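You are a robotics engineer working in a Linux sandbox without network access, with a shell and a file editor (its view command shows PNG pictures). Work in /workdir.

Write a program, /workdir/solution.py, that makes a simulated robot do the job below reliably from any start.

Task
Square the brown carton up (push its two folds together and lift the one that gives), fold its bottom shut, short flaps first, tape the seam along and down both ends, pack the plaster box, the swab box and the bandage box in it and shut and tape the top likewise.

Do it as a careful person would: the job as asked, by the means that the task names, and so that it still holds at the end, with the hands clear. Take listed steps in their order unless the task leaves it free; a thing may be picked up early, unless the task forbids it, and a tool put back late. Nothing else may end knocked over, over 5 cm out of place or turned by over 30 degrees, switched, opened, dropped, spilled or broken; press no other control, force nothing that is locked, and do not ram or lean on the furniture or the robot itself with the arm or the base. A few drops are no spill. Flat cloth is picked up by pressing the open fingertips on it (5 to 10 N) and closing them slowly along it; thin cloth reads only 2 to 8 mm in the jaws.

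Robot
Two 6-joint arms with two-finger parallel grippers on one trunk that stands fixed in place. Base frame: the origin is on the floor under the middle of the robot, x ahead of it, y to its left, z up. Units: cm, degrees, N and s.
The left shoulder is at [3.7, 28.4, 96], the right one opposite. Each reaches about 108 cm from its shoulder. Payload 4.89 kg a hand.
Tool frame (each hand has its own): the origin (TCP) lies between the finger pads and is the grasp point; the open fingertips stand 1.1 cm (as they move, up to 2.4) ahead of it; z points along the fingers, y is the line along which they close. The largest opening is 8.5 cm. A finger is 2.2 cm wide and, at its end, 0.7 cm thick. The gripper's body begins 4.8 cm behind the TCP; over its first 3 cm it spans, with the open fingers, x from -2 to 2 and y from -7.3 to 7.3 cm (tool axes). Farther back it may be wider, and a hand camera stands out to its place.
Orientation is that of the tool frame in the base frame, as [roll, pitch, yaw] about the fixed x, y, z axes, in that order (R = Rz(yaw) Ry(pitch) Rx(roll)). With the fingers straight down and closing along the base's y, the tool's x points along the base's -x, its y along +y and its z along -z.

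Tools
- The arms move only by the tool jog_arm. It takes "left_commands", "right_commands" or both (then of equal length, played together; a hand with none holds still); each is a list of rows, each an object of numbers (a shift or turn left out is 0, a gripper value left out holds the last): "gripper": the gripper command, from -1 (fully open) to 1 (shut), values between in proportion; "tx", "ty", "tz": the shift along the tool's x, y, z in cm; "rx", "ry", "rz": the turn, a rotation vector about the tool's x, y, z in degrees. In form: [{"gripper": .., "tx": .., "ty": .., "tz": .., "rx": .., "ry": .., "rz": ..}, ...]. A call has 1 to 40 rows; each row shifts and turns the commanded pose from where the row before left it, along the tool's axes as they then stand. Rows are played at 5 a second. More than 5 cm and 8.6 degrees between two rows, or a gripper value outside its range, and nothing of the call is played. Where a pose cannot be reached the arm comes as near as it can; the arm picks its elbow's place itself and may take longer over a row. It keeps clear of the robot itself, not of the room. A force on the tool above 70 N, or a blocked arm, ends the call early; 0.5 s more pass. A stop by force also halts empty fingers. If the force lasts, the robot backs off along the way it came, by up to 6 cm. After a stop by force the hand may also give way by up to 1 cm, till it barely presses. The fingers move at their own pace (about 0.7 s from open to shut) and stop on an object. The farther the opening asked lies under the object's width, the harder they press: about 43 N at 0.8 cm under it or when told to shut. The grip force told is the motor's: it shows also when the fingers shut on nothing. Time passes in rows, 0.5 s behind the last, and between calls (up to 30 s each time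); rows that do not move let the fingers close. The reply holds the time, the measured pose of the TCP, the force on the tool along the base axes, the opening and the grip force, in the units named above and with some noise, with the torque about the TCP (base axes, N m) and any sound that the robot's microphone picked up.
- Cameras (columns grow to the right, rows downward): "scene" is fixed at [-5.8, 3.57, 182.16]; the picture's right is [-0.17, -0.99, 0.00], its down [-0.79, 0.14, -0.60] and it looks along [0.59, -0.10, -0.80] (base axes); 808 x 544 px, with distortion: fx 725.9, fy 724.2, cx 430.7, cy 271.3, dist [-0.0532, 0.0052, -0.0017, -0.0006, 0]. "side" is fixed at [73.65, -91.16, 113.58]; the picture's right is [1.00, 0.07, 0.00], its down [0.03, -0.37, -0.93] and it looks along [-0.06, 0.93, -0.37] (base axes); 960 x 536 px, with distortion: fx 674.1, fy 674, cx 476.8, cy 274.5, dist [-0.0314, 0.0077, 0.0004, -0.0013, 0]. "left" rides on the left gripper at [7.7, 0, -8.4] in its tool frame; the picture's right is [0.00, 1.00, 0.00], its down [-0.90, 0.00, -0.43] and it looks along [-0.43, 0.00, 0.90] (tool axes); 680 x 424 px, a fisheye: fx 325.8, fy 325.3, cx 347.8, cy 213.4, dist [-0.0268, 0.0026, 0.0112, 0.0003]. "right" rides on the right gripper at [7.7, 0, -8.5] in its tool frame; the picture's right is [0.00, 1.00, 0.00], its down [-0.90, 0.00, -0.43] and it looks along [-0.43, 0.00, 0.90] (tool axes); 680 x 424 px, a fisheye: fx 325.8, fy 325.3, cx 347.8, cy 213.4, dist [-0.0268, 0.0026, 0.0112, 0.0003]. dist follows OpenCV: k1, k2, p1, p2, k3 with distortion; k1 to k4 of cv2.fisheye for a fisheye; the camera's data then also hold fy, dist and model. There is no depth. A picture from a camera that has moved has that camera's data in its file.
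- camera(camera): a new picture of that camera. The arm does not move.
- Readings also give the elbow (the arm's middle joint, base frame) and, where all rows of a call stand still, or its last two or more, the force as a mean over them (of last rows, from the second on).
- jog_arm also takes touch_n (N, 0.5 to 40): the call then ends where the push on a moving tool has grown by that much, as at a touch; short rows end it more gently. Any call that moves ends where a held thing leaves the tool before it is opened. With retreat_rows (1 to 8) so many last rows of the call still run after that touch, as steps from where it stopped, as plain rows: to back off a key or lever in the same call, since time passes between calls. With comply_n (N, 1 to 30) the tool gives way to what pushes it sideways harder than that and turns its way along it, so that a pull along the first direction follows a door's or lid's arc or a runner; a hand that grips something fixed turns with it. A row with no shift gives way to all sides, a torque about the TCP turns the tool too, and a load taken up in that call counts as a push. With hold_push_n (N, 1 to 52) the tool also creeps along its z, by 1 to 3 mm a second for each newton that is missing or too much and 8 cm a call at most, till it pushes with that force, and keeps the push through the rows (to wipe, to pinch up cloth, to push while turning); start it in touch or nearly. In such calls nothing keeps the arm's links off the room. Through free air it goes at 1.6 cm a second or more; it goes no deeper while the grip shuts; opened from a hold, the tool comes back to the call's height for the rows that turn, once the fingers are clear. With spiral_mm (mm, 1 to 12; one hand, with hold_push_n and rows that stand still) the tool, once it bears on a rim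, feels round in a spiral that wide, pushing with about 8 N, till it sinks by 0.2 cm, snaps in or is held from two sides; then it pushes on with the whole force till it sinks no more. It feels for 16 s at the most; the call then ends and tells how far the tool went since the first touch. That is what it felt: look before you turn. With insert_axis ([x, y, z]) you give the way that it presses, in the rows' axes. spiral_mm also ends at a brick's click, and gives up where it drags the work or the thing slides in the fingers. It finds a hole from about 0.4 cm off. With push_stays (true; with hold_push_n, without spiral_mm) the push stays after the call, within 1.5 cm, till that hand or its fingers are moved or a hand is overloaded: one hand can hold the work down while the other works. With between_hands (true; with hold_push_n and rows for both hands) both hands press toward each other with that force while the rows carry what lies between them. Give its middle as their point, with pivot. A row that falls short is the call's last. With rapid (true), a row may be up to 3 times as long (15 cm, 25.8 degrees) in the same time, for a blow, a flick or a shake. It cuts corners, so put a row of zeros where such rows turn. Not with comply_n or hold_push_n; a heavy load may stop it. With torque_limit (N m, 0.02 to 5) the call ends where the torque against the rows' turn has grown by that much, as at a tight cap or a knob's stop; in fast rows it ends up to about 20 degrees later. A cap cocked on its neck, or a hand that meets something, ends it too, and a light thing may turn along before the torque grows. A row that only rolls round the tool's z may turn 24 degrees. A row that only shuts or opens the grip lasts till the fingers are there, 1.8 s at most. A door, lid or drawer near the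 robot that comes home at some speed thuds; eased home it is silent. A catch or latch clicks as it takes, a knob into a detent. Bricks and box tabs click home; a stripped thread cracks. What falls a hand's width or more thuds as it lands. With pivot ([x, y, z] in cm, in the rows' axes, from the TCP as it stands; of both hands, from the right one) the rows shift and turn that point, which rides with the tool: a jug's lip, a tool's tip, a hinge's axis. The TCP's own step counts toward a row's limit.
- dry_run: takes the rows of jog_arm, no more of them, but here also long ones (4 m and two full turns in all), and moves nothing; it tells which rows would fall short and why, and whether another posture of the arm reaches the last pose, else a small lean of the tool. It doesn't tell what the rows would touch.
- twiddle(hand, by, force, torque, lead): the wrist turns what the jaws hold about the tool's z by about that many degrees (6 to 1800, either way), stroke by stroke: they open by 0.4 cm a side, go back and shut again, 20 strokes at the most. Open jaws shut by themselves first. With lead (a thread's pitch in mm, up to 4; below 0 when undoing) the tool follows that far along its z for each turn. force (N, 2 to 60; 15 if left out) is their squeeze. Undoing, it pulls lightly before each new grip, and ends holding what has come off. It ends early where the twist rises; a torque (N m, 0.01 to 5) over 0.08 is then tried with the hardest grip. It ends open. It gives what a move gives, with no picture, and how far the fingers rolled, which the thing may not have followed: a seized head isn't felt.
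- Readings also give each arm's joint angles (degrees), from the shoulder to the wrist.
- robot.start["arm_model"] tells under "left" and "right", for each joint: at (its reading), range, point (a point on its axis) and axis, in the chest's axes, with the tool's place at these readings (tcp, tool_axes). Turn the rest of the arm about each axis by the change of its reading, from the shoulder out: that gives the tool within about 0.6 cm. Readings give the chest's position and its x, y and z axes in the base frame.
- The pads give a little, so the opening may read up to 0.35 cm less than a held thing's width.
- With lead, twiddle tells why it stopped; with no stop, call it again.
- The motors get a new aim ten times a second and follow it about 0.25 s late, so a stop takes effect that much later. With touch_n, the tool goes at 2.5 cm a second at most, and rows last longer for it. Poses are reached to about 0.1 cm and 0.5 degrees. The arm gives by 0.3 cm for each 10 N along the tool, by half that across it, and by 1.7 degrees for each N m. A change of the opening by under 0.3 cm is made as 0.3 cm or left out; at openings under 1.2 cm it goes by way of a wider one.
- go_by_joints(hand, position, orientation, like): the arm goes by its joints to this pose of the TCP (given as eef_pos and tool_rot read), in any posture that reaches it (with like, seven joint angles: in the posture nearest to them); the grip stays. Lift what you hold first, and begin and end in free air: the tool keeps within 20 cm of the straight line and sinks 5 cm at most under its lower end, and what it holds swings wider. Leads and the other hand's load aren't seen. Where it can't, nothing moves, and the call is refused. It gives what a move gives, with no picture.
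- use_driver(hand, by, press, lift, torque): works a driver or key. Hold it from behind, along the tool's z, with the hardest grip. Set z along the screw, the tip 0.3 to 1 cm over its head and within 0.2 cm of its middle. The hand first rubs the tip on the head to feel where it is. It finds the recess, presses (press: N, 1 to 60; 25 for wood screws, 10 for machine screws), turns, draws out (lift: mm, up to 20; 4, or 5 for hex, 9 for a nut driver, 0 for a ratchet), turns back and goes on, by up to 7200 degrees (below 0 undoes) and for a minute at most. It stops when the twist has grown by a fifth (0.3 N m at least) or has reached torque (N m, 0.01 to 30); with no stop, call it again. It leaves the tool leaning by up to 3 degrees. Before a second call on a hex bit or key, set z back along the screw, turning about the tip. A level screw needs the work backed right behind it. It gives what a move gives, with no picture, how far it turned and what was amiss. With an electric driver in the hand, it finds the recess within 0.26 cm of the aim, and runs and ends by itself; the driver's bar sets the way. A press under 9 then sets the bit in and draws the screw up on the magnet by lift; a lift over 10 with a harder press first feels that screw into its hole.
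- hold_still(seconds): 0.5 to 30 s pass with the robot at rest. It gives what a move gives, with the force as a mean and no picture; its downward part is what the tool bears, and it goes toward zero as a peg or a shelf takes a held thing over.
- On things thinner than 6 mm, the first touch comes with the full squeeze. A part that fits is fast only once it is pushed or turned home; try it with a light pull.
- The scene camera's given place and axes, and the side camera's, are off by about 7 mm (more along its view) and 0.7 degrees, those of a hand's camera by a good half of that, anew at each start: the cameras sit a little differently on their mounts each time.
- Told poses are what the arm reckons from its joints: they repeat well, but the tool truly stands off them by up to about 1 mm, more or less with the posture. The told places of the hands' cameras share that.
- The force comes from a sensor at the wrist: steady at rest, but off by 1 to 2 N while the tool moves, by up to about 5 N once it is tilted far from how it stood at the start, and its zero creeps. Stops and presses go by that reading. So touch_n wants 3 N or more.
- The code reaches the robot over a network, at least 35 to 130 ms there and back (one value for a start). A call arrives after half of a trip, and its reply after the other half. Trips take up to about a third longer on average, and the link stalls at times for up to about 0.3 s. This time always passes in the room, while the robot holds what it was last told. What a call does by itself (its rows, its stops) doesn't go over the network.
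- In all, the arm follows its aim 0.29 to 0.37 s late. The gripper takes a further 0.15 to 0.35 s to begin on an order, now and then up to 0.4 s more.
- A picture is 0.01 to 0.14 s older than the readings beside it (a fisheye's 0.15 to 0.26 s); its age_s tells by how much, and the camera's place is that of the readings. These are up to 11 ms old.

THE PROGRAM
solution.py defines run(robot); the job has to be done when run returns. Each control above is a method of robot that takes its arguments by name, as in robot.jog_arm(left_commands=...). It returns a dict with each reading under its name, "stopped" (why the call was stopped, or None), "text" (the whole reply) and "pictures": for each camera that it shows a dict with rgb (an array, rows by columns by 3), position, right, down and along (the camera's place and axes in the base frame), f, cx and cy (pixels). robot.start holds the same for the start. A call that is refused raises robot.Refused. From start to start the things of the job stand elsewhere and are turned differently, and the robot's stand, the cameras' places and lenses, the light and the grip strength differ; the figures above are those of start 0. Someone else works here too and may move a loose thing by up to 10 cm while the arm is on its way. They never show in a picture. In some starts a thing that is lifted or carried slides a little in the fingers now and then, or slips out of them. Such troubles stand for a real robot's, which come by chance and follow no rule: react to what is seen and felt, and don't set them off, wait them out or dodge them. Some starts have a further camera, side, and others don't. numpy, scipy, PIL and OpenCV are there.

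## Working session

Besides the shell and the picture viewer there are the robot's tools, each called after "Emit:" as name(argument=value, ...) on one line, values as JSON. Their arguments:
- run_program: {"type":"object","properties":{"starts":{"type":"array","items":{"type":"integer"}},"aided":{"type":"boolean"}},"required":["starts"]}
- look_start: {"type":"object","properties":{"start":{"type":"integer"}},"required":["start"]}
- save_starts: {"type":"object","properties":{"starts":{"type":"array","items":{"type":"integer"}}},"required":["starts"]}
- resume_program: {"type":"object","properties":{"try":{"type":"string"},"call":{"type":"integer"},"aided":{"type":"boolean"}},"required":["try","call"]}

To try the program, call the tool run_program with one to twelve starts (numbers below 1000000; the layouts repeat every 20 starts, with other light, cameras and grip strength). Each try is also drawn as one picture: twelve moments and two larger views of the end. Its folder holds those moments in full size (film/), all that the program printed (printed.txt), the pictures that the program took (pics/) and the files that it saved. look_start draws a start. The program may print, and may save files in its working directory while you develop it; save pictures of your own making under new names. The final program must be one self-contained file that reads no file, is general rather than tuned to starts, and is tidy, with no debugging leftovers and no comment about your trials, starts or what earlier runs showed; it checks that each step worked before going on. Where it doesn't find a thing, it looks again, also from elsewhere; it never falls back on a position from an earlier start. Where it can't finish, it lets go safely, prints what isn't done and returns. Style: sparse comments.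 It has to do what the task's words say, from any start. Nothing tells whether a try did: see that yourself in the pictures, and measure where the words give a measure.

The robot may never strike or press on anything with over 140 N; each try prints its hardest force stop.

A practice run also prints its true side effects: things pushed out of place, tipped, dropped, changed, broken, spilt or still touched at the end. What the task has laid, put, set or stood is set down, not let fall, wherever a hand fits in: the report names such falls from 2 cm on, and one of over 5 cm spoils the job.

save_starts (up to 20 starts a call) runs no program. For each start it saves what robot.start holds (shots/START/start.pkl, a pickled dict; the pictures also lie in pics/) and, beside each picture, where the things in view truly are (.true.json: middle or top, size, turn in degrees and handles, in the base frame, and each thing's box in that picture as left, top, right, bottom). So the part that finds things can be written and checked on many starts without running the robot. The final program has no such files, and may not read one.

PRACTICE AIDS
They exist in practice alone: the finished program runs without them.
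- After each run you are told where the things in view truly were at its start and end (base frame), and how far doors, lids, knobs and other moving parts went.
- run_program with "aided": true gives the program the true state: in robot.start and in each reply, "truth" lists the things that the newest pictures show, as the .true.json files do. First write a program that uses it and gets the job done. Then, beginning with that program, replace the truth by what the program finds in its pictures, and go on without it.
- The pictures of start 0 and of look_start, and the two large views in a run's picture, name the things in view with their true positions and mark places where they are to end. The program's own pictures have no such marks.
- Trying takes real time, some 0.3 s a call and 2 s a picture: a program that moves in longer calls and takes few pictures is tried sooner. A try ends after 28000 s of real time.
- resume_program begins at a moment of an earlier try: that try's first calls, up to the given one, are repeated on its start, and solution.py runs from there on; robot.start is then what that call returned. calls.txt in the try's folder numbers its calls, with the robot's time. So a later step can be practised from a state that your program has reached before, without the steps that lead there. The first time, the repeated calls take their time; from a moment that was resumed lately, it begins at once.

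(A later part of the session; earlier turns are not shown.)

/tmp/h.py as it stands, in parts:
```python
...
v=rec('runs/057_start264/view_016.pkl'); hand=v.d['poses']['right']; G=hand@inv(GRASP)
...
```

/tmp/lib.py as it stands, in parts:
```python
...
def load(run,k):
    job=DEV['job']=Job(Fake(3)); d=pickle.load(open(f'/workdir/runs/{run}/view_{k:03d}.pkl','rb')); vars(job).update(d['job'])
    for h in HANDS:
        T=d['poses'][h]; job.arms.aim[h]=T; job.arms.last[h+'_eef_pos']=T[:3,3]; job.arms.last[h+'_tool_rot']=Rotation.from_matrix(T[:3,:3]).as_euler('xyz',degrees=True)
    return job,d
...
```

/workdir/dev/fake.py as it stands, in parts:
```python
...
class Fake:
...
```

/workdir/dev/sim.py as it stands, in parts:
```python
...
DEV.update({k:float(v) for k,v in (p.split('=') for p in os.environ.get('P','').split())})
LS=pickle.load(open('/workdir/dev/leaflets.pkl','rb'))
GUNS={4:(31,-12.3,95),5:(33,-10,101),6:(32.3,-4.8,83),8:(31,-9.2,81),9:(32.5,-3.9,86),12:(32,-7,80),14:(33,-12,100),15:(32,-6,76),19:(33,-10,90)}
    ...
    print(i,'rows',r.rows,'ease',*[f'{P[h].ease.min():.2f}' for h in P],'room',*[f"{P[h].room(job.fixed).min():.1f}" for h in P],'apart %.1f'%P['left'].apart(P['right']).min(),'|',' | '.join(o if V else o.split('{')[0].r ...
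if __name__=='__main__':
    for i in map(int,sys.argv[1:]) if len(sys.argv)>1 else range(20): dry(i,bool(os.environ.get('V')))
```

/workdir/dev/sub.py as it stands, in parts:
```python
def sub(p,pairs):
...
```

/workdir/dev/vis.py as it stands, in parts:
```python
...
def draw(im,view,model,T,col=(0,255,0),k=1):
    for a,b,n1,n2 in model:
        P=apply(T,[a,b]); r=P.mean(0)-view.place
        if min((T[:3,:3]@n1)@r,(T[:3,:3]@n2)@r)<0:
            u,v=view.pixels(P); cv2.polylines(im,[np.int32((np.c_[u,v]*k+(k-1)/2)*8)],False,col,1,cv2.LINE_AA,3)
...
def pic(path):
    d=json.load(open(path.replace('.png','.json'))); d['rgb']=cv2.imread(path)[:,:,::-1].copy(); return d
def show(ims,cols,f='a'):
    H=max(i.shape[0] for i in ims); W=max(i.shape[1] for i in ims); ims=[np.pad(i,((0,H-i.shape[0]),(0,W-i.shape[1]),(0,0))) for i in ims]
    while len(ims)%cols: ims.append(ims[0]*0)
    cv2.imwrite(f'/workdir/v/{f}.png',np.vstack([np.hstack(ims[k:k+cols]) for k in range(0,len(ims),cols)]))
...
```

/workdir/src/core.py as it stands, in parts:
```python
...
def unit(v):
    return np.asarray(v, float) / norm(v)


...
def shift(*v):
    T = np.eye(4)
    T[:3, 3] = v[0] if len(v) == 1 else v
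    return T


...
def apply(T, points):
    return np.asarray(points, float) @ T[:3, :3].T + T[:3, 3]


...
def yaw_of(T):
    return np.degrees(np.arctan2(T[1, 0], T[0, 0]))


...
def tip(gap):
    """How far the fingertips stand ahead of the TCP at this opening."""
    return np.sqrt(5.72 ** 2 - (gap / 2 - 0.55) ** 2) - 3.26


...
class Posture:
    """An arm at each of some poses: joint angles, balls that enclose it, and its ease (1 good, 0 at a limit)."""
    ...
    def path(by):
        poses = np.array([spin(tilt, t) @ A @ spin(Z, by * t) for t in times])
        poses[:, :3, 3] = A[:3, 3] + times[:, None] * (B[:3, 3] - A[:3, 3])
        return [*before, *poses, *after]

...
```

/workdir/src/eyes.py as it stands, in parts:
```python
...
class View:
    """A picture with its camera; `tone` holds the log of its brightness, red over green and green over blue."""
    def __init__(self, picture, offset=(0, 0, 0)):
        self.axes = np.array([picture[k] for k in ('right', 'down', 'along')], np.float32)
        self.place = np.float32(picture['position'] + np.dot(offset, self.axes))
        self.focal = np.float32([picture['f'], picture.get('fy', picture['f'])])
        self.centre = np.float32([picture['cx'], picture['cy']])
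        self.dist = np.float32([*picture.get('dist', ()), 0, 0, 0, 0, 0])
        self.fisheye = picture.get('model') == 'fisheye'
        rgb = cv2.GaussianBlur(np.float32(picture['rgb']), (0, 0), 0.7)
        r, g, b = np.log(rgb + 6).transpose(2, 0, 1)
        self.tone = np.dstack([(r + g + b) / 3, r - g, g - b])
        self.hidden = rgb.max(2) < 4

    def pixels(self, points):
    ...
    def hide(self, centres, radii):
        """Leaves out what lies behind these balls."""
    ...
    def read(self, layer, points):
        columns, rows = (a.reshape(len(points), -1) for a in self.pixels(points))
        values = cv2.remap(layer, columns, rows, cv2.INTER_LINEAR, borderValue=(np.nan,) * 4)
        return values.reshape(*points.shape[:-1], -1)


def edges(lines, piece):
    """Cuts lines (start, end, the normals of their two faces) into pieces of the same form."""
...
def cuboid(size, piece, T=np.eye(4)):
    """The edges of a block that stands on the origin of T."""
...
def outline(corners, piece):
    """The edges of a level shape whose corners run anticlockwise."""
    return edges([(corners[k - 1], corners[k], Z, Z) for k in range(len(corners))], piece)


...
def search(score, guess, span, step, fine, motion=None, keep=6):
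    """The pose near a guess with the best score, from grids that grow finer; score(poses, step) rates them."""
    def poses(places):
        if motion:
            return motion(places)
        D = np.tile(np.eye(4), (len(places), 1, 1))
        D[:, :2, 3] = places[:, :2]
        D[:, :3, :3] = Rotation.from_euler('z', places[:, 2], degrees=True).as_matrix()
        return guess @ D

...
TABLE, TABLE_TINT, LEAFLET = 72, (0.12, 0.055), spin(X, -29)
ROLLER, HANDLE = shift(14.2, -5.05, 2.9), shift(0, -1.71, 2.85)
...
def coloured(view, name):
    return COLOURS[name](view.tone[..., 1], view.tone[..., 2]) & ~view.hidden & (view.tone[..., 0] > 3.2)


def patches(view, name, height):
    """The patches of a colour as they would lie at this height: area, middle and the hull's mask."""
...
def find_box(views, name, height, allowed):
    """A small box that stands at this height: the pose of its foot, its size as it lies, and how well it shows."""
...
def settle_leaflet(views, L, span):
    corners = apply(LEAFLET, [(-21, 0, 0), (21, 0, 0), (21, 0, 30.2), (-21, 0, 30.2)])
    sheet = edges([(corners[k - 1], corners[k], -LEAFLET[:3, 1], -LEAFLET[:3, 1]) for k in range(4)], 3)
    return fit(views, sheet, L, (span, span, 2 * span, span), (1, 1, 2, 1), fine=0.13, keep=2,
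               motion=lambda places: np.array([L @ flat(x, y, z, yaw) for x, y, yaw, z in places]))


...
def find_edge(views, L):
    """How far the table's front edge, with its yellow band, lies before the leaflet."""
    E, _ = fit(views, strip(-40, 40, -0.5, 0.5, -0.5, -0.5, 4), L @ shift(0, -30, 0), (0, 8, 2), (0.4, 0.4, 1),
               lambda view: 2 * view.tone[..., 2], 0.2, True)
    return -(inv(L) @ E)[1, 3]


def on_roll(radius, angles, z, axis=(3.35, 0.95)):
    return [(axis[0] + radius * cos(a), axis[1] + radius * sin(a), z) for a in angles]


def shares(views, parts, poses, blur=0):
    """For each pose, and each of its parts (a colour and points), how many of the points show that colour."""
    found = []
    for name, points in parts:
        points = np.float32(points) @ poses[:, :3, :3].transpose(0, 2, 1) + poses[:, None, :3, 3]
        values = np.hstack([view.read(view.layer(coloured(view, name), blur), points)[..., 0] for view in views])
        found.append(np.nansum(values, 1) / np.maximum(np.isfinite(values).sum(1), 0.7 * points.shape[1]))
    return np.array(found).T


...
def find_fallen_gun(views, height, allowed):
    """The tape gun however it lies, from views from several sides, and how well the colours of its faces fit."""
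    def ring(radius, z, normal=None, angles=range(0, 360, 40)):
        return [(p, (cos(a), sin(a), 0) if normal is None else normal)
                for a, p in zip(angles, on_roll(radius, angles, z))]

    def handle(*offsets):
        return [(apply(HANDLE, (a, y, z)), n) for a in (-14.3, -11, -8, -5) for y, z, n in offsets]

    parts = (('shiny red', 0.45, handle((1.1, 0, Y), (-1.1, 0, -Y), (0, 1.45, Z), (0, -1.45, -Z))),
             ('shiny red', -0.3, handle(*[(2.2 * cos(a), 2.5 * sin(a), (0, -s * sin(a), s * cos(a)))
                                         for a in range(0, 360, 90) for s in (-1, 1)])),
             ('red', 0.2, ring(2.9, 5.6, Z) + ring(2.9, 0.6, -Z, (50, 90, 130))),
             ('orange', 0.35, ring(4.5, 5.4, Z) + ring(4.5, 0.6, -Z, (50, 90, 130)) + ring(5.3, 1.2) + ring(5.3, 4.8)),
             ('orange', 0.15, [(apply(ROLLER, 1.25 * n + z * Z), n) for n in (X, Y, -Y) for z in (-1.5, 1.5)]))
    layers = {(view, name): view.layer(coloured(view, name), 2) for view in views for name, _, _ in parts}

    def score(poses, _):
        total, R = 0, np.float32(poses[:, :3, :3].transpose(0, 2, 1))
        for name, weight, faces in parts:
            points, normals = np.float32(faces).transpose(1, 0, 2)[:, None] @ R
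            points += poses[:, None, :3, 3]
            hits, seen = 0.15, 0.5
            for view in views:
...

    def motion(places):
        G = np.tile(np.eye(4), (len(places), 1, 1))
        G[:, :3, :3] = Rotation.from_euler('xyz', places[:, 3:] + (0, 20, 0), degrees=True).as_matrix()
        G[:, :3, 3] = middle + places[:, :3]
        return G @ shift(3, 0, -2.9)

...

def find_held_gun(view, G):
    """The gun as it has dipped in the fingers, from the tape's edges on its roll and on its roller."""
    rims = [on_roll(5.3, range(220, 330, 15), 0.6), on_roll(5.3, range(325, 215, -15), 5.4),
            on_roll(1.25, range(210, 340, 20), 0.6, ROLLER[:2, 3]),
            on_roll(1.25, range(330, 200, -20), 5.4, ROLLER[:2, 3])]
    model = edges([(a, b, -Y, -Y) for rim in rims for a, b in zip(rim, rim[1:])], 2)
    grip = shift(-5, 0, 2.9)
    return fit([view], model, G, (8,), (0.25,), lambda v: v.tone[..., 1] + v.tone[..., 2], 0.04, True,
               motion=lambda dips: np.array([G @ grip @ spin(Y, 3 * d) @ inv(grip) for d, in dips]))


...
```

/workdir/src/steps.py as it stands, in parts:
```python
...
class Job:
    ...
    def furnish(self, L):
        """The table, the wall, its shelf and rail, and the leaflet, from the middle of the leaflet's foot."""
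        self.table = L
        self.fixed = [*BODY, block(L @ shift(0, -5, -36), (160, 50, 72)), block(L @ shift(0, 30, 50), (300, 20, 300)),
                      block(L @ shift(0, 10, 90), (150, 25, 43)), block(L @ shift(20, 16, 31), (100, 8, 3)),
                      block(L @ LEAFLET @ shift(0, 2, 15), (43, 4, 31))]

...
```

View /workdir/runs/061_start364/film.png

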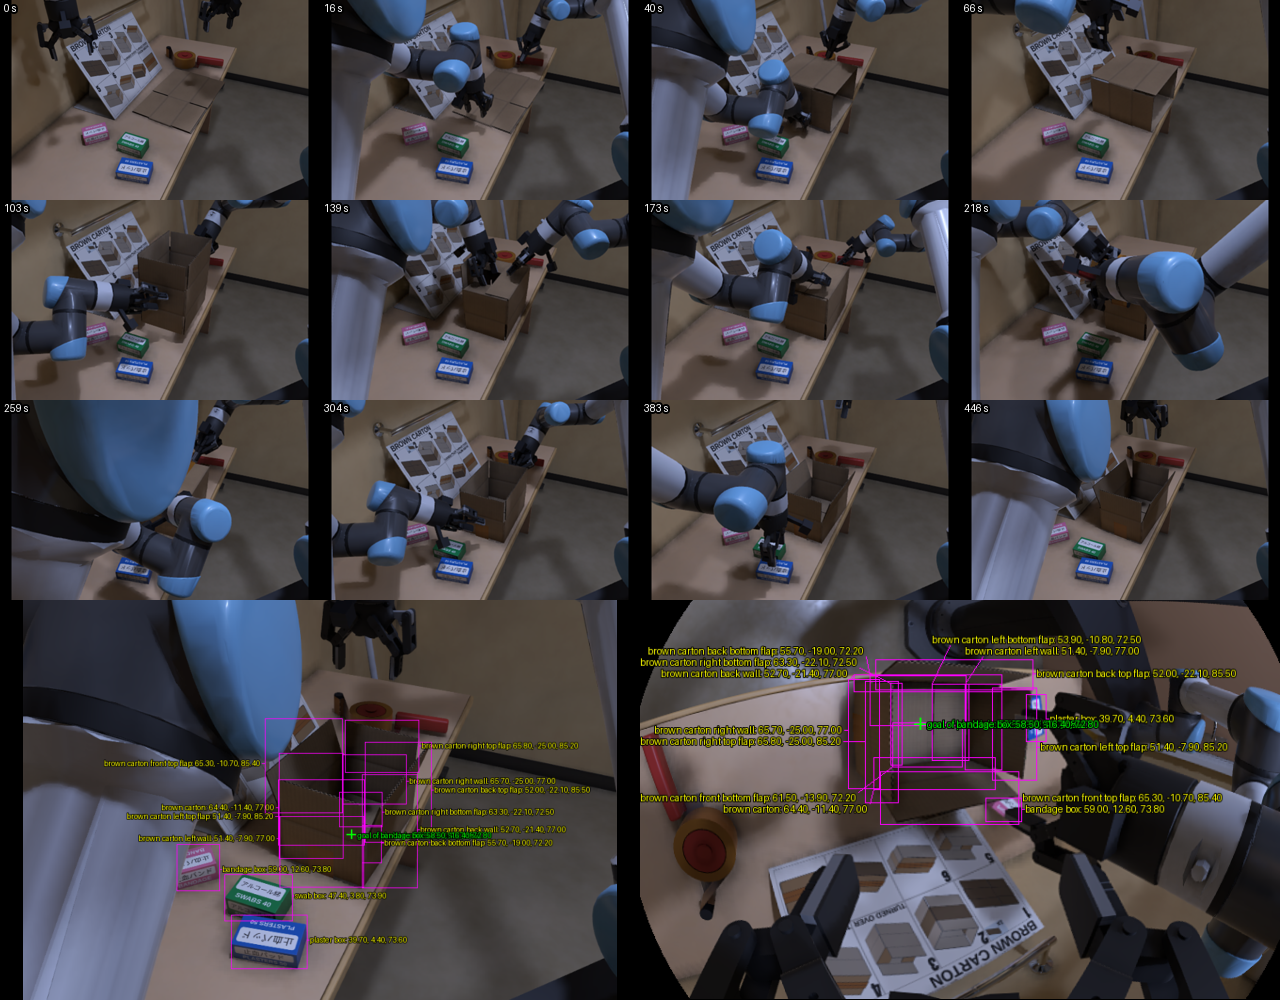

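View /workdir/runs/061_start369/film.png

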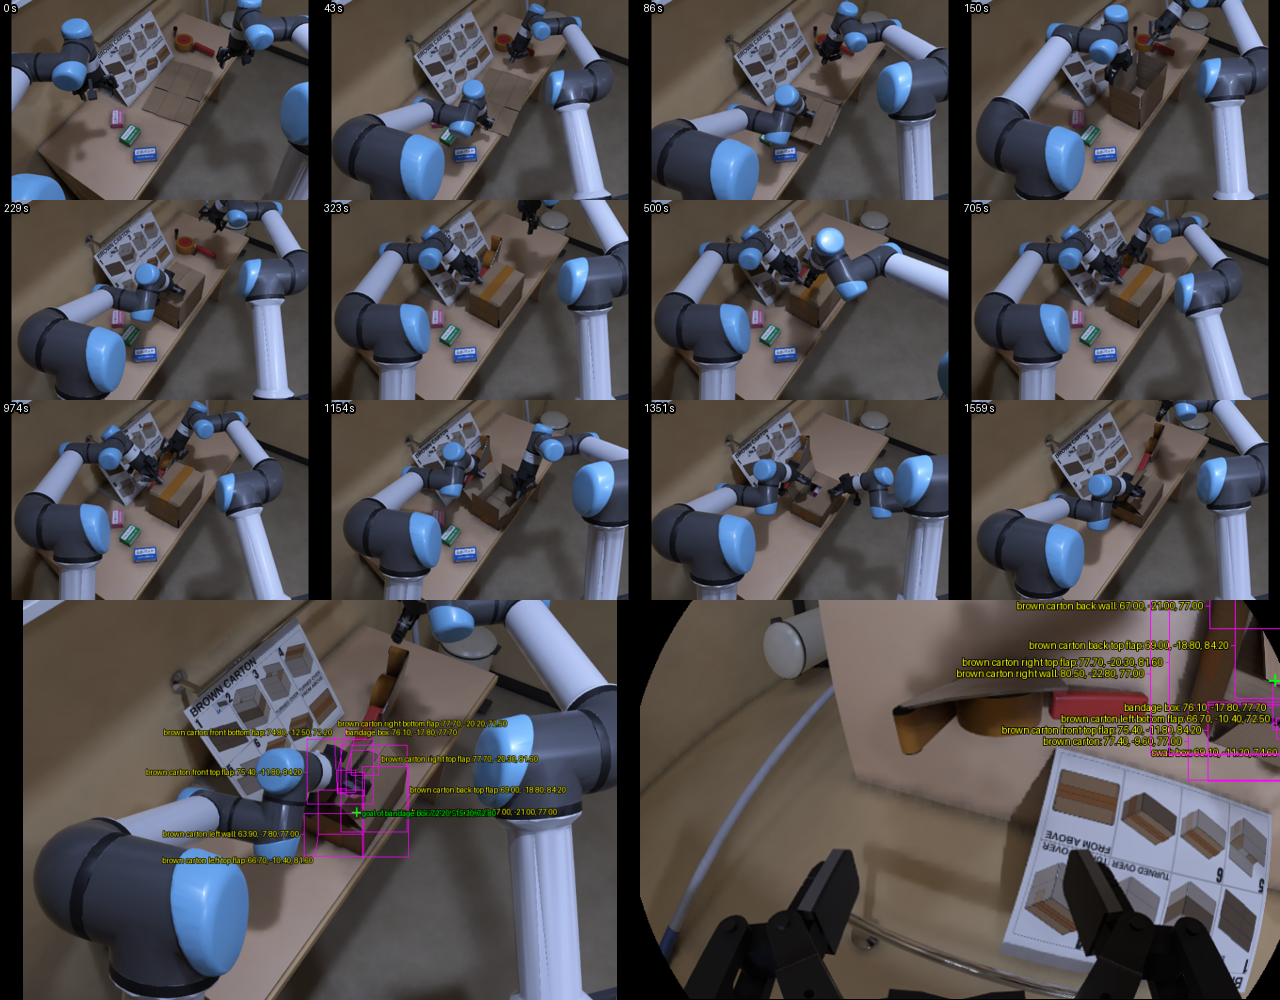

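```bash
cd /workdir; tail -50 runs/061_start364/calls.txt | cut -c1-200; ls runs/061_start364/pics | grep png | tail -32 | tr '\n' ' '
```

```text
122 329.4 s camera
123 333.1 s jog_arm
124 333.2 s camera
125 335.6 s jog_arm
126 338.7 s jog_arm
127 342.0 s jog_arm
128 347.8 s jog_arm
129 347.9 s camera
130 348.0 s camera
131 352.7 s jog_arm
132 352.8 s camera
133 356.4 s jog_arm
134 356.6 s camera
135 359.0 s jog_arm
136 362.1 s jog_arm
137 365.4 s jog_arm
138 371.2 s jog_arm
139 371.3 s camera
140 371.5 s camera
141 376.1 s jog_arm
142 376.2 s camera
143 379.9 s jog_arm
144 380.0 s camera
145 382.6 s jog_arm
146 385.6 s jog_arm
147 388.9 s jog_arm
148 394.7 s jog_arm
149 394.8 s camera
150 394.9 s camera
151 399.6 s jog_arm
152 399.8 s camera
153 403.4 s jog_arm
154 403.5 s camera
155 406.0 s jog_arm
156 409.1 s jog_arm
157 412.5 s jog_arm
158 418.2 s jog_arm
159 418.3 s camera
160 418.4 s camera
161 423.2 s jog_arm
162 423.2 s camera
163 427.1 s jog_arm
164 427.3 s camera
165 429.9 s jog_arm
166 433.1 s jog_arm
167 436.6 s jog_arm
168 442.4 s jog_arm
169 442.5 s camera
170 442.6 s camera
171 445.8 s jog_arm
071_left.png 074_right.png 076_right.png 084_left.png 115_left.png 116_right.png 129_left.png 130_right.png 143_left.png 144_right.png 150_left.png 151_right.png 153_left.png 155_left.png 161_left.png 162_right.png 164_left.png 166_left.png 172_left.png 173_right.png 175_left.png 177_left.png 183_left.png 184_right.png 186_left.png 189_left.png 194_left.png 195_right.png 197_left.png 200_left.png 205_left.png 206_right.png 
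```

```bash
cd /workdir; cat > /tmp/a364.py <<'E'
exec(open('/workdir/dev/vis.py').read())
ims=[]
for n in ('153','155','164','166'):
    p=pic(f'/workdir/runs/061_start364/pics/{n}_left.png'); v=View(p)
    T,size,score=find_box([v],'plaster box',72,lambda m:True)
    print(n,T[:3,3],round(yaw_of(T)),size,round(score,2), v.place)
    im=p['rgb'][:,:,::-1].copy(); draw(im,v,cuboid(size,2),T); ims.append(im)
show(ims,2)
E
python3 /tmp/a364.py
```

```text
153 [40.15  4.06 72.  ] 57 [9.5 5.5 3.2] 0.78 [ 30.17   2.56 105.6 ]
155 [39.93  4.25 72.  ] 57 [9.5 5.5 3.2] 0.72 [35.13 -3.16 90.48]
164 [40.12  4.12 72.  ] 56 [9.5 5.5 3.2] 0.78 [ 30.29   2.7  105.24]
166 [39.92  4.23 72.  ] 57 [9.5 5.5 3.2] 0.73 [35.25 -3.09 90.63]
```

View /workdir/v/a.png

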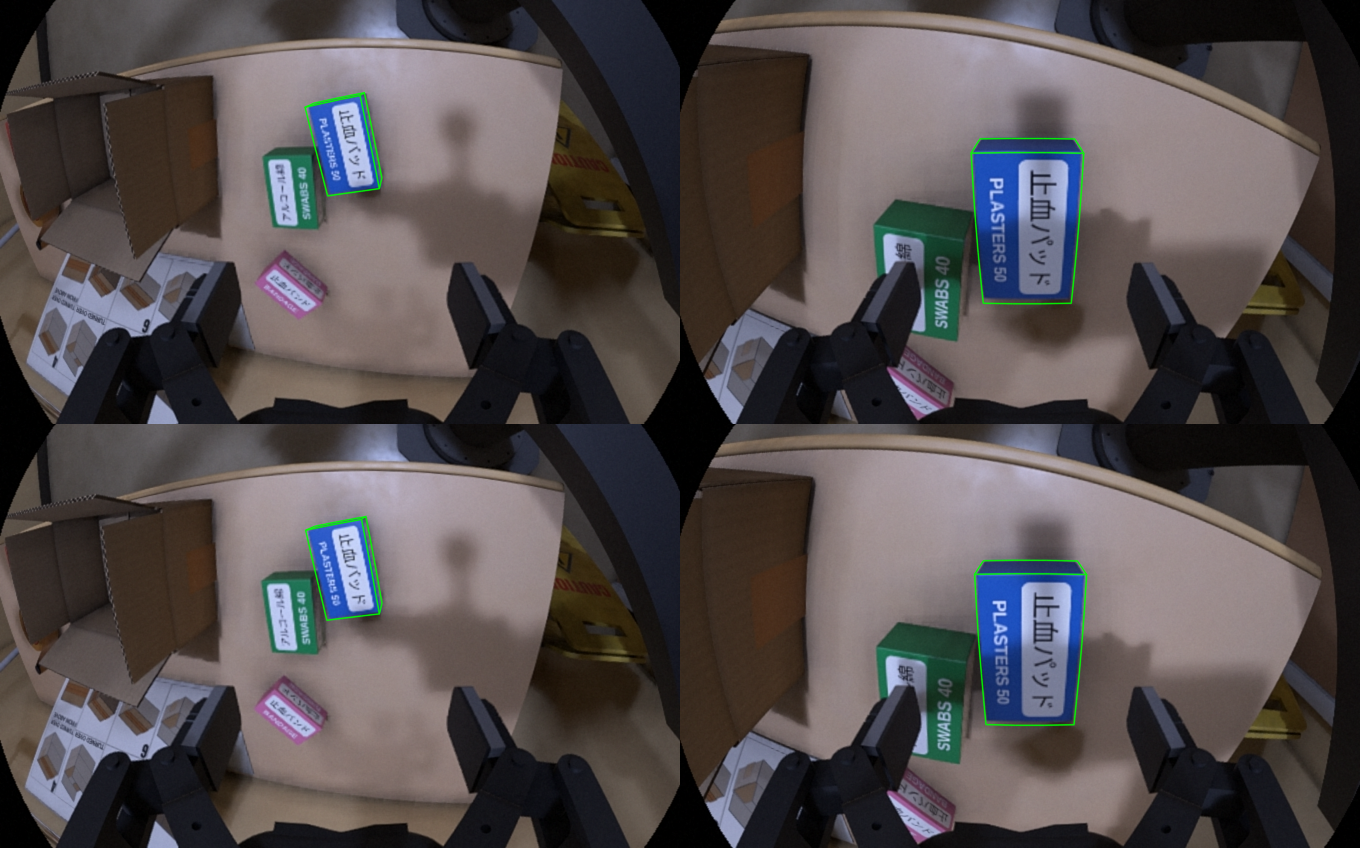

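```bash
cd /workdir; awk '$2>280 && $2<720 {printf "%s:%d%s ", $1,$2,substr($4,1,1)}' runs/061_start369/calls.txt | cut -c1-2200; echo; ls runs/061_start369/pics | grep png | sed 's/.png//;s/_left/l/;s/_right/r/' | tr '\n' ' ' | cut -c1-1200
```

```text
93:282j 94:285j 95:288j 96:289j 97:292j 98:295j 99:298j 100:301j 101:303j 102:305j 103:311j 104:311c 105:315j 106:315c 107:319j 108:319c 109:322j 110:322c 111:326j 112:326c 113:330j 114:330c 115:333j 116:333c 117:337j 118:337c 119:354j 120:354c 121:358j 122:358c 123:361j 124:361c 125:379j 126:379c 127:382j 128:382c 129:386j 130:386c 131:413j 132:416j 133:420j 134:421j 135:427j 136:427c 137:431j 138:431c 139:434j 140:434c 141:438j 142:438c 143:442j 144:442c 145:445j 146:445c 147:449j 148:449c 149:454j 150:454c 151:472j 152:472c 153:477j 154:477c 155:480j 156:480c 157:497j 158:497c 159:500j 160:500c 161:504j 162:504c 163:527j 164:527c 165:530j 166:530c 167:534j 168:534c 169:538j 170:538c 171:541j 172:541c 173:545j 174:545c 175:548j 176:549c 177:552j 178:555j 179:555c 180:572j 181:572c 182:575j 183:575c 184:579j 185:582j 186:582c 187:601j 188:605j 189:608j 190:609j 191:612j 192:613j 193:615j 194:618j 195:618c 196:622j 197:622c 198:626j 199:626c 200:629j 201:630c 202:633j 203:633c 204:637j 205:637c 206:640j 207:640c 208:644j 209:647j 210:647c 211:663j 212:663c 213:666j 214:666c 215:670j 216:673j 217:673c 218:694j 219:699j 220:701j 221:702j 222:705j 223:707j 224:708j 225:714j 226:714c 227:718j 228:718c 

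000l 000r 000_scene 000_side 002l 003r 007l 008r 017l 018r 047l 048r 063l 064r 080r 081l 083r 097r 099r 106l 133r 135r 137r 140r 142r 144r 146r 148r 151r 153r 155r 158r 160r 162r 169r 171r 173r 176r 178r 180r 182r 184r 187r 189r 191r 193r 196r 198r 201r 203r 205r 207r 209r 211r 213r 217r 219r 221r 224r 234r 236r 238r 240r 243r 245r 247r 250r 252r 254r 258r 268r 270r 272r 274r 276r 278r 280r 284r 286r 288r 290r 300r 302r 304r 306r 308r 310r 313r 316r 326r 328r 330r 332r 334r 336r 338r 340r 342r 344r 351r 353r 355r 358r 368r 370r 372r 374r 376r 378r 380r 382r 385r 387r 389r 400l 401r 412l 413r 424l 425r 431l 432r 434l 436l 447l 448r 450l 453l 458l 459r 461l 463l 474l 475r 477l 480l 491l 492r 494l 495r 508r 509l 511r 513r 515r 517r 519r 521r 523r 525r 527r 529r 532r 542r 544r 546r 548r 550r 552r 554r 556r 568r 570r 572r 574r 576r 578r 580r 
```

```bash
cd /workdir; cat > /tmp/a369.py <<'E'
exec(open('/workdir/dev/vis.py').read())
ims=[]
def P(n): return pic(f'/workdir/runs/061_start369/pics/{n}_right.png')
for n in ('133','142','171','211','243','300','351','385','580'):
    im=P(n)['rgb'][:,:,::-1].copy(); im=cv2.resize(np.uint8(255*(im/255)**0.7),None,fx=.66,fy=.66,interpolation=cv2.INTER_AREA); cv2.putText(im,n,(5,20),0,.7,(0,255,0),2); ims.append(im)
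show(ims,3)
E
python3 /tmp/a369.py
```

```text
(no output)
```

View /workdir/v/a.png

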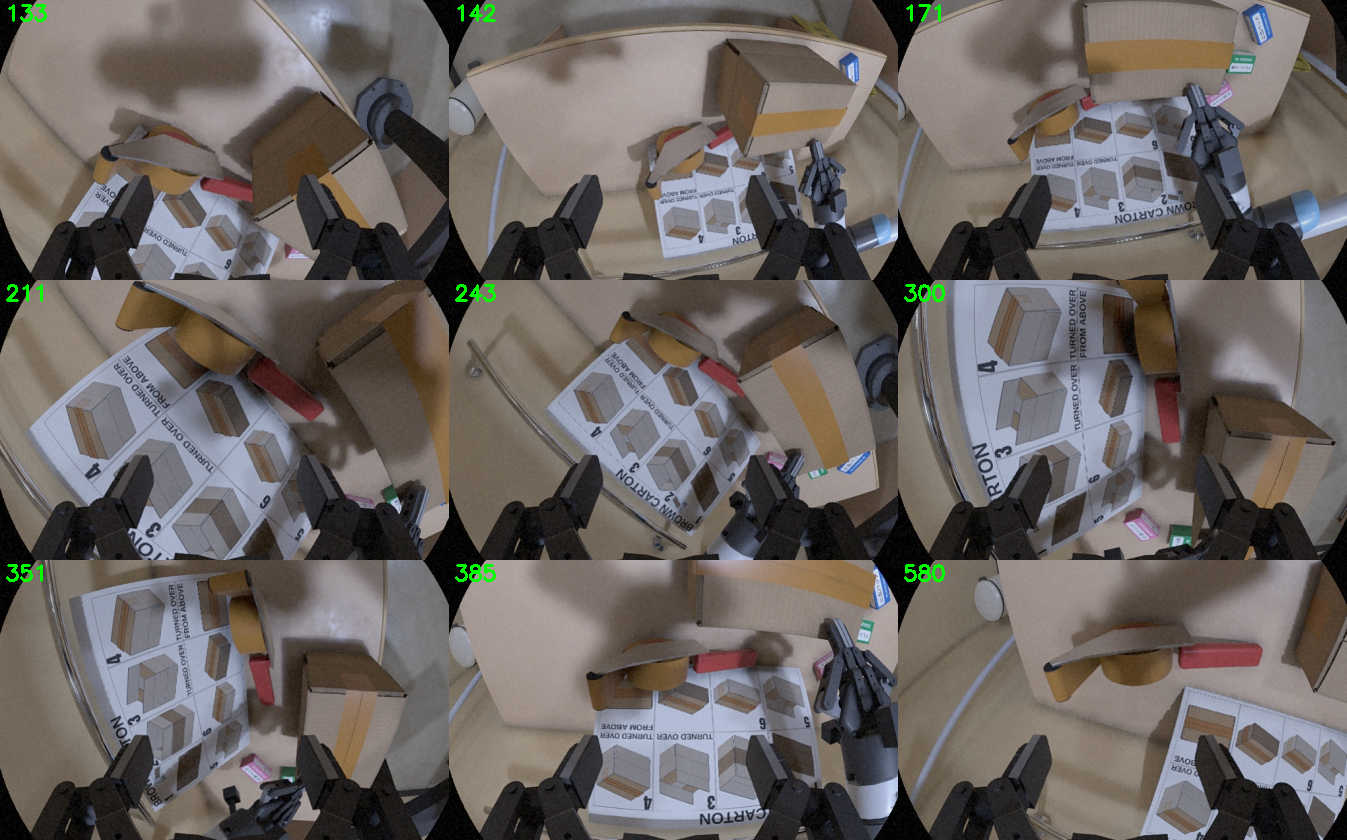

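```bash
cd /workdir; cat > /tmp/b369.py <<'E'
exec(open('/tmp/lib.py').read())
import json
def pic(path):
    d=json.load(open(path.replace('.png','.json'))); d['rgb']=cv2.imread(path)[:,:,::-1].copy(); return d
R='/workdir/runs/061_start369/pics/'
job=DEV['job']=Job(Fake(9))
L=pickle.load(open('/workdir/dev/leaflets.pkl','rb'))[9]
vs=[View(pic(R+'002_left.png')),View(pic(R+'003_right.png'))]
cast=np.median(vs[1].tone[~vs[1].hidden],axis=0)[1:]-np.float32(TABLE_TINT)
job.furnish(settle_leaflet(vs,L,3)[0]); job.edge=find_edge(vs,job.table)
def V(n):
    p=pic(R+f'{n}_right.png'); v=View(p); v.tone[...,1:]-=cast
    C=np.eye(4); C[:3,:3]=np.column_stack([p['right'],p['down'],p['along']]); C[:3,3]=p['position']
    K=np.eye(4); K[:3,:3]=np.column_stack([(0,1,0),unit((-.9,0,-.43)),unit((-.43,0,.9))]); K[:3,3]=(7.7,0,-8.5)
    v.T=C@inv(K); y,z=4.25,tip(8.5)
    f=[(0,s*(y+a),z-b,r) for s in (-1,1) for a,b,r in ((0.4, 0.8, 1.4), (0.6, 2.3, 1.5), (0.9, 4, 1.9), (1.2, 6, 2.5))]
    po=Posture('right',[v.T],(f,)); v.hide(po.centres[0],po.radii); v.bgr=p['rgb'][:,:,::-1].copy(); return v
if __name__=='__main__':
  out={}
  for ns in ((144,146,148),(158,160,162),(180,182,184),(207,209,211),(247,250,252),(336,338,340),(385,387,389),(521,523,525),(552,554,556),(578,580)):
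    views=[V(n) for n in ns]; G,s=find_fallen_gun(views,job.table[2,3],job.on_table)
    if G is None: print(ns,None); continue
    D=inv(job.table)@G; out[ns]=G
    print(ns,round(float(s),2),D[:3,3].round(1),Rotation.from_matrix(D[:3,:3]).as_euler('xyz',degrees=True).round(),'handle',apply(D,(-9,-1.7,2.9)).round(1))
  pickle.dump(out,open('/tmp/g369.pkl','wb'))
E
time python3 /tmp/b369.py
```

```text
(144, 146, 148) 0.66 [ -1.5 -11.9  12.8] [-146.  -40. -100.] handle [ 2.6 -6.6  5.9]
(158, 160, 162) 0.61 [7.3 1.2 5.6] [129.  42.  55.] handle [ 3.2 -6.6  9.3]
(180, 182, 184) 0.64 [-6.2 -8.1  8. ] [-146.  -40. -110.] handle [-1.3 -3.6  1.1]
(207, 209, 211) 0.74 [10.  -4.2  2.6] [-73. -14.  12.] handle [ 0.4 -4.   2.9]
(247, 250, 252) 0.79 [ 9.9 -3.9  1.8] [-68. -25.  10.] handle [ 0.4 -3.5  0.4]
(336, 338, 340) 0.66 [3.6 3.  2.8] [146.  54.  72.] handle [ 1.3 -4.7  8. ]
(385, 387, 389) 0.72 [5.  5.1 0.8] [124.  27.  30.] handle [-2.4 -0.9  2.3]
(521, 523, 525) 0.76 [ 6.3 -1.3  5.6] [-141.  -14.   10.] handle [-2.6  0.4  2.4]
(552, 554, 556) 0.82 [ 6.5 -0.6  4.9] [-146.  -10.   10.] handle [-2.5  0.9  1.9]
(578, 580) 0.86 [26.  -6.5 -0.1] [-62. -10.  17.] handle [16.5 -7.7  1.2]
real	2m24.715s
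user	2m20.753s
sys	0m4.032s
```

```bash
cd /workdir; grep -h fallen runs/05[89]_*/log.txt | awk '{$1="";$2="";$3="";print}' | head -30 | paste - - ; python3 - <<'E'
import pickle,glob
d=pickle.load(open(sorted(glob.glob('/workdir/runs/058_start146/view_*.pkl'))[-3],'rb'))
t=d['truth']; t=t.get('things',t) if isinstance(t,dict) else t
print([x for x in t if 'gun' in x['name']])
E
ls dev
```

```text
   [ 39.2 -21.1 4.9] [-96. -21. 170.] 0.69	   [ 37. -26.7 3.4] [ 84. 1. 168.] 0.87
   [36. -7.3 6.5] [-163. -10. 38.] 0.86	   [ 32.6 -12. 5.1] [-90. -21. 48.] 0.76
   [ 32.9 -11.1 4.7] [-90. -18. 50.] 0.72	   [2.5 3.1 4.8] [163. 42. 102.] 0.62
   [ 7.6 -6.2 3.5] [-79. -25. -8.] 0.76	   [6.1 1.3 2.4] [135. 61. 44.] 0.57
   [34.6 -1.3 4.6] [-90. -21. 173.] 0.72	   [34.6 -1.1 4.4] [-96. -17. 170.] 0.88
  	  
  	  
  	  
[]
arm.py
base0.py
cam.py
cases.py
crop.py
e1.py
e2.py
e3.py
e4.py
fake.py
kin.py
leaflets.pkl
log.sh
mont.py
ortho.py
pick.py
probe_poses.pkl
scan.py
show.sh
sim.py
steps_old.py
steps_pinch.py
steps_v1.py
steps_v2.py
steps_v3.py
steps_v4.py
sub.py
vis.py
why.py
wrap.py
```

```bash
cd /workdir; cat dev/sub.py; cat > /tmp/e1.py <<'E'
exec(open('/workdir/dev/sub.py').read())
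sub('eyes',[(("    def motion(places):\n        G = np.tile(np.eye(4), (len(places), 1, 1))\n        G[:, :3, :3] = Rotation.from_euler('xyz', places[:, 3:]","def find_held_gun"),
'''    def resting(start):
        def motion(places):
            places = start + np.pad(places, ((0, 0), (0, 5 - places.shape[1])))
            G = np.tile(np.eye(4), (len(places), 1, 1))
            G[:, :3, :3] = Rotation.from_euler('ZXY', places[:, 2:], degrees=True).as_matrix()
            G[:, :3, :3] = Rotation.from_euler('ZYX', places[:, 2:], degrees=True).as_matrix()
            G[:, :2, 3] = places[:, :2] - G[:, :2, :3] @ (-3, 0, 2.9)
            G[:, 2, 3] = height - (G[:, 2, :3] @ GUN_HULL.T).min(1)
            return G
        return motion

    seen = [(area, middle) for view in views
            for area, middle, _ in patches(view, 'red', height + 4) if area > 6 and allowed(middle)]
    if not seen:
        return None, 0
    x, y, _ = max(seen, key=lambda s: s[0])[1]
    found = []
    for pitch, roll in ((0, 0), (-21, -90), (-7, 90), (-7, 180)):
        G, _ = search(score, None, (10, 10, 180), (1.5, 1.5, 10), 0.8, resting((x, y, 0, pitch, roll)))
        start = *apply(G, (-3, 0, 2.9))[:2], yaw_of(G), pitch, roll
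        found.append(search(score, None, (1.6, 1.6, 8, 4, 16), (0.8, 0.8, 4, 4, 8), 0.2, resting(start), 1))
    FOUND[:] = found
    return max(found, key=lambda f: f[1])


'''),
("def shares(views", '''GUN_HULL = np.array([*itertools.product((-15.1,), (-2.8, -0.6), (1.4, 4.3)), (-2.5, -3.5, 0), (-2.5, 1, 0),
                     *[p for z in (0, 5.8) for p in on_roll(3.7, range(0, 360, 30), z)],
                     *[p for z in (0.6, 5.4) for p in on_roll(5.3, range(0, 360, 15), z)],
                     *[p for z in (0, 5.6) for p in on_roll(1.25, range(0, 360, 45), z, ROLLER[:2, 3])]])
FOUND = []


def shares(views''')])
E
python3 /tmp/e1.py; sed -i "/from_euler('ZXY'/d" src/eyes.py
cat > /tmp/c369.py <<'E'
__name__='x'
exec(open('/tmp/b369.py').read())
import re
from multiprocessing import Pool
def rec(f):
    d=pickle.load(open(f,'rb')); d['picture']['rgb']=cv2.imdecode(d['picture']['rgb'],1)
    v=View(d['picture']); v.place=d['place']; v.hidden=np.unpackbits(d['hidden'])[:v.hidden.size].reshape(v.hidden.shape)>0
    v.tone[...,1:]-=d['job'].get('cast',{}).get(d['camera'],0); v.bgr=d['picture']['rgb'][:,:,::-1].copy(); v.d=d; return v
sets=[('369',ns) for ns in ((144,146,148),(158,160,162),(180,182,184),(207,209,211),(247,250,252),(336,338,340),(385,387,389),(521,523,525),(552,554,556),(578,580))]
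for f in sorted(glob.glob('/workdir/runs/05[89]_*/log.txt')):
    for m in re.finditer(r'#(\d+) fallen',open(f).read()): k=int(m.group(1)); sets.append((f[:-8],(k-2,k-1,k)))
def one(s):
    if s[0]=='369': views=[V(n) for n in s[1]]; job.table=T0
    else: views=[rec(f'{s[0]}/view_{k:03d}.pkl') for k in s[1]]; job.table=views[0].d['job']['table']
    G,sc=find_fallen_gun(views,job.table[2,3],job.on_table)
    if G is None: return str(s),None
    D=inv(job.table)@G
    v=max(views,key=lambda v:coloured(v,'red').sum()); im=v.bgr.copy(); im=np.uint8(255*(im/255)**.75)
    for a,b,_,_ in np.vstack([cuboid((12.6,2.2,2.9),3,shift(-8.8,-1.71,1.4)),*[outline(on_roll(5.3,range(0,360,20),z),3) for z in (.6,)],outline(on_roll(3.7,range(0,360,20),5.7),3),edges([((14.2,-5,0),(14.2,-5,5.6),Z,Z)],3)]):
        u,w=v.pixels(apply(G,[a,b])); cv2.polylines(im,[np.int32(np.c_[u,w]*8)],False,(0,255,0),1,cv2.LINE_AA,3)
    u,w=map(float,v.pixels(apply(G,(0,0,3)))); im=cv2.getRectSubPix(im,(330,220),(u,w)); im=cv2.resize(im,(270,180),interpolation=cv2.INTER_AREA)
    return f"{s[0][-3:]} {s[1][0]} {sc:.2f} {D[:3,3].round(1)} {Rotation.from_matrix(D[:3,:3]).as_euler('xyz',degrees=True).round()} {[round(float(f[1]),2) for f in FOUND]}",im
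T0=job.table
R_=[one(s) for s in sets]
for t,_ in R_: print(t)
ims=[im for _,im in R_ if im is not None]
while len(ims)%5: ims.append(ims[0]*0)
cv2.imwrite('/workdir/v/a.png',np.vstack([np.hstack(ims[k:k+5]) for k in range(0,len(ims),5)]))
E
time python3 /tmp/c369.py
```

```text
def sub(p,pairs):
    p=f'/workdir/src/{p}.py'; s=open(p).read()
    for a,b in pairs:
        if isinstance(a,tuple):
            assert s.count(a[0])==1,(s.count(a[0]),a); i=s.index(a[0]); j=s.index(a[1],i+1) if a[1] else len(s); s=s[:i]+b+s[j:]
        else:
            assert s.count(a)==1,(s.count(a),a); s=s.replace(a,b)
    open(p,'w').write(s)
369 144 0.52 [10.  -6.5  5. ] [-90. -21.   4.] [0.46, 0.52, 0.39, 0.41]
369 158 0.50 [9.5 0.9 6.6] [114.  -9.  15.] [0.44, 0.5, 0.5, 0.39]
369 180 0.51 [ -4.9 -11.8   6.1] [ -68.  -28. -121.] [0.42, 0.51, 0.42, 0.35]
369 207 0.68 [ 9.8 -4.9  4.4] [-70. -21.  10.] [0.52, 0.68, 0.67, 0.51]
369 247 0.67 [9.  0.1 7.1] [114. -11.  17.] [0.55, 0.62, 0.67, 0.42]
369 336 0.55 [ 6.8 -4.   4.3] [-62. -16.  14.] [0.48, 0.55, 0.55, 0.42]
369 385 0.64 [5.6 2.2 7.9] [116. -14.   8.] [0.52, 0.61, 0.64, 0.51]
369 521 0.69 [ 6.6 -1.2  7. ] [-152.  -13.   11.] [0.46, 0.65, 0.49, 0.69]
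369 552 0.75 [ 6.6 -1.3  7. ] [-152.  -13.   10.] [0.41, 0.67, 0.47, 0.75]
369 578 0.75 [24.9 -4.2  7. ] [116. -10.  17.] [0.5, 0.64, 0.75, 0.51]
141 24 0.68 [ 38.7 -21.2   5. ] [-90. -21. 170.] [0.39, 0.68, 0.5, 0.4]
141 27 0.96 [ 38.9 -21.2   5.5] [-96. -21. 169.] [0.61, 0.96, 0.78, 0.53]
141 35 0.86 [36.  -7.5  7. ] [-162.  -12.   38.] [0.51, 0.57, 0.63, 0.86]
141 43 0.76 [ 32.8 -11.7   5. ] [-88. -20.  49.] [0.58, 0.76, 0.67, 0.56]
141 46 0.73 [ 32.9 -11.6   5.1] [-90. -19.  49.] [0.55, 0.73, 0.67, 0.55]
146 24 0.53 [ 6.9 -7.   5.1] [-92. -21. -11.] [0.32, 0.53, 0.35, 0.34]
146 27 0.71 [ 7.3 -6.3  4.7] [-76. -21.  -6.] [0.54, 0.71, 0.69, 0.5]
146 30 0.53 [ 7.3 -7.1  5.1] [-92. -21. -11.] [0.39, 0.53, 0.5, 0.34]
163 26 0.72 [34.3 -1.4  5. ] [-90. -21. 172.] [0.37, 0.72, 0.54, 0.39]
163 29 0.87 [33.9 -1.3  5.5] [-96. -20. 173.] [0.54, 0.87, 0.76, 0.48]
real	0m37.905s
user	1m9.190s
sys	0m0.327s
```

View /workdir/v/a.png

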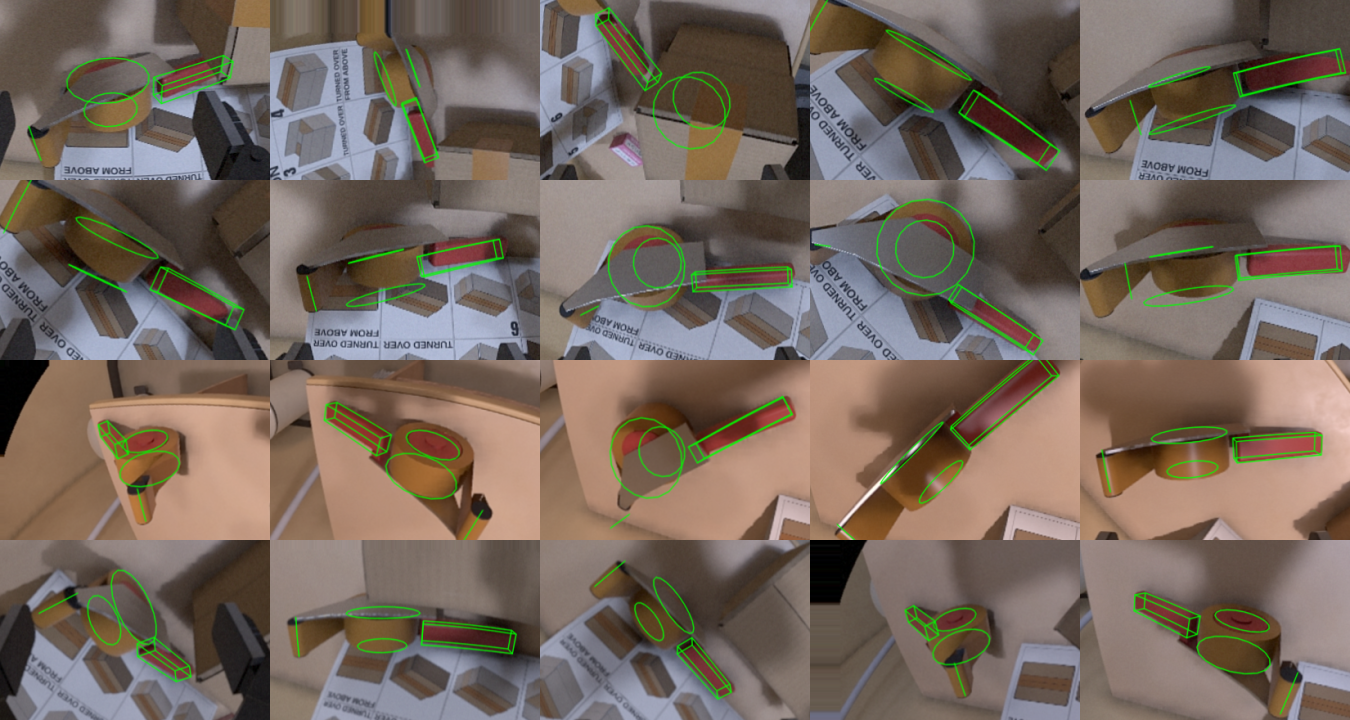

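```bash
cd /workdir; cat > /tmp/e2.py <<'E'
exec(open('/workdir/dev/sub.py').read())
sub('eyes',[("""for z in (-1.5, 1.5)]))
    layers""","""for z in (-1.5, 1.5)]),
             ('orange', -0.15, plate), ('shiny red', -0.1, plate))
    layers"""),
("""    parts = (('shiny red', 0.45,""","""    plate = [((a, s, 0), -Z) for a in (0, 2.5, 5, 7.5) for s in (-1.5, -3)]
    parts = (('shiny red', 0.45,"""),
(("    found = []\n    for pitch, roll in ((0, 0)","    FOUND[:]"),'''    found = []
    for pitch, roll in ((0, 0), (-21, -90), (-7, 90), (-12, -162)):
        G, _ = search(score, None, (10, 10, 180), (1.5, 1.5, 10), 0.8, resting((x, y, 0, pitch, roll)))
        start, down = (*apply(G, (-3, 0, 2.9))[:2], yaw_of(G), pitch, roll), G[2, :3]
        found.append(search(lambda poses, _: score(poses, _) - 0.35 * norm(poses[:, 2, :3] - down, axis=1), None,
                            (1.6, 1.6, 8, 4, 16), (0.8, 0.8, 4, 4, 8), 0.2, resting(start), 1))
''')])
E
python3 /tmp/e2.py; python3 /tmp/c369.py
```

```text
369 144 0.52 [10.  -6.5  5. ] [-90. -21.   4.] [0.34, 0.52, 0.34, 0.34]
369 158 0.45 [ 9.2 -6.3  5. ] [-90. -21.   5.] [0.26, 0.45, 0.33, 0.37]
369 180 0.40 [-7.3 -9.6  5.6] [ -90.  -24. -128.] [0.31, 0.4, 0.36, 0.36]
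369 207 0.66 [ 9.6 -6.3  5. ] [-90. -21.   6.] [0.39, 0.66, 0.5, 0.47]
369 247 0.61 [ 9.8 -6.4  5. ] [-90. -21.   5.] [0.39, 0.61, 0.49, 0.47]
369 336 0.51 [ 7.4 -5.9  5. ] [-90. -21.   3.] [0.31, 0.51, 0.37, 0.4]
369 385 0.60 [ 5.5 -5.1  5. ] [-90. -21.  -5.] [0.38, 0.6, 0.41, 0.42]
369 521 0.61 [ 6.5 -1.1  6.9] [-154.  -13.   11.] [0.25, 0.55, 0.31, 0.61]
369 552 0.68 [ 6.6 -1.1  6.9] [-156.  -11.   10.] [0.27, 0.53, 0.38, 0.68]
369 578 0.63 [ 25.2 -11.2   5. ] [-90. -21.   4.] [0.42, 0.63, 0.48, 0.49]
141 24 0.60 [ 38.7 -21.2   5. ] [-90. -21. 170.] [0.29, 0.6, 0.45, 0.39]
141 27 0.85 [ 38.9 -21.2   5.5] [-96. -21. 169.] [0.47, 0.85, 0.67, 0.47]
141 35 0.85 [36.1 -7.4  7. ] [-162.  -12.   38.] [0.39, 0.5, 0.53, 0.85]
141 43 0.75 [ 32.8 -11.8   5. ] [-90. -21.  48.] [0.39, 0.75, 0.53, 0.42]
141 46 0.72 [ 32.9 -11.4   5. ] [-90. -21.  49.] [0.38, 0.72, 0.47, 0.41]
146 24 0.52 [ 6.9 -7.   5.1] [-92. -21. -11.] [0.21, 0.52, 0.26, 0.31]
146 27 0.67 [ 6.7 -6.9  5. ] [-90. -21.  -8.] [0.42, 0.67, 0.56, 0.5]
146 30 0.52 [ 7.4 -7.   5. ] [-90. -21. -11.] [0.27, 0.52, 0.34, 0.32]
163 26 0.65 [34.3 -1.4  5. ] [-90. -21. 172.] [0.28, 0.65, 0.47, 0.33]
163 29 0.82 [33.8 -1.2  5.2] [-92. -20. 173.] [0.42, 0.82, 0.71, 0.44]
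```

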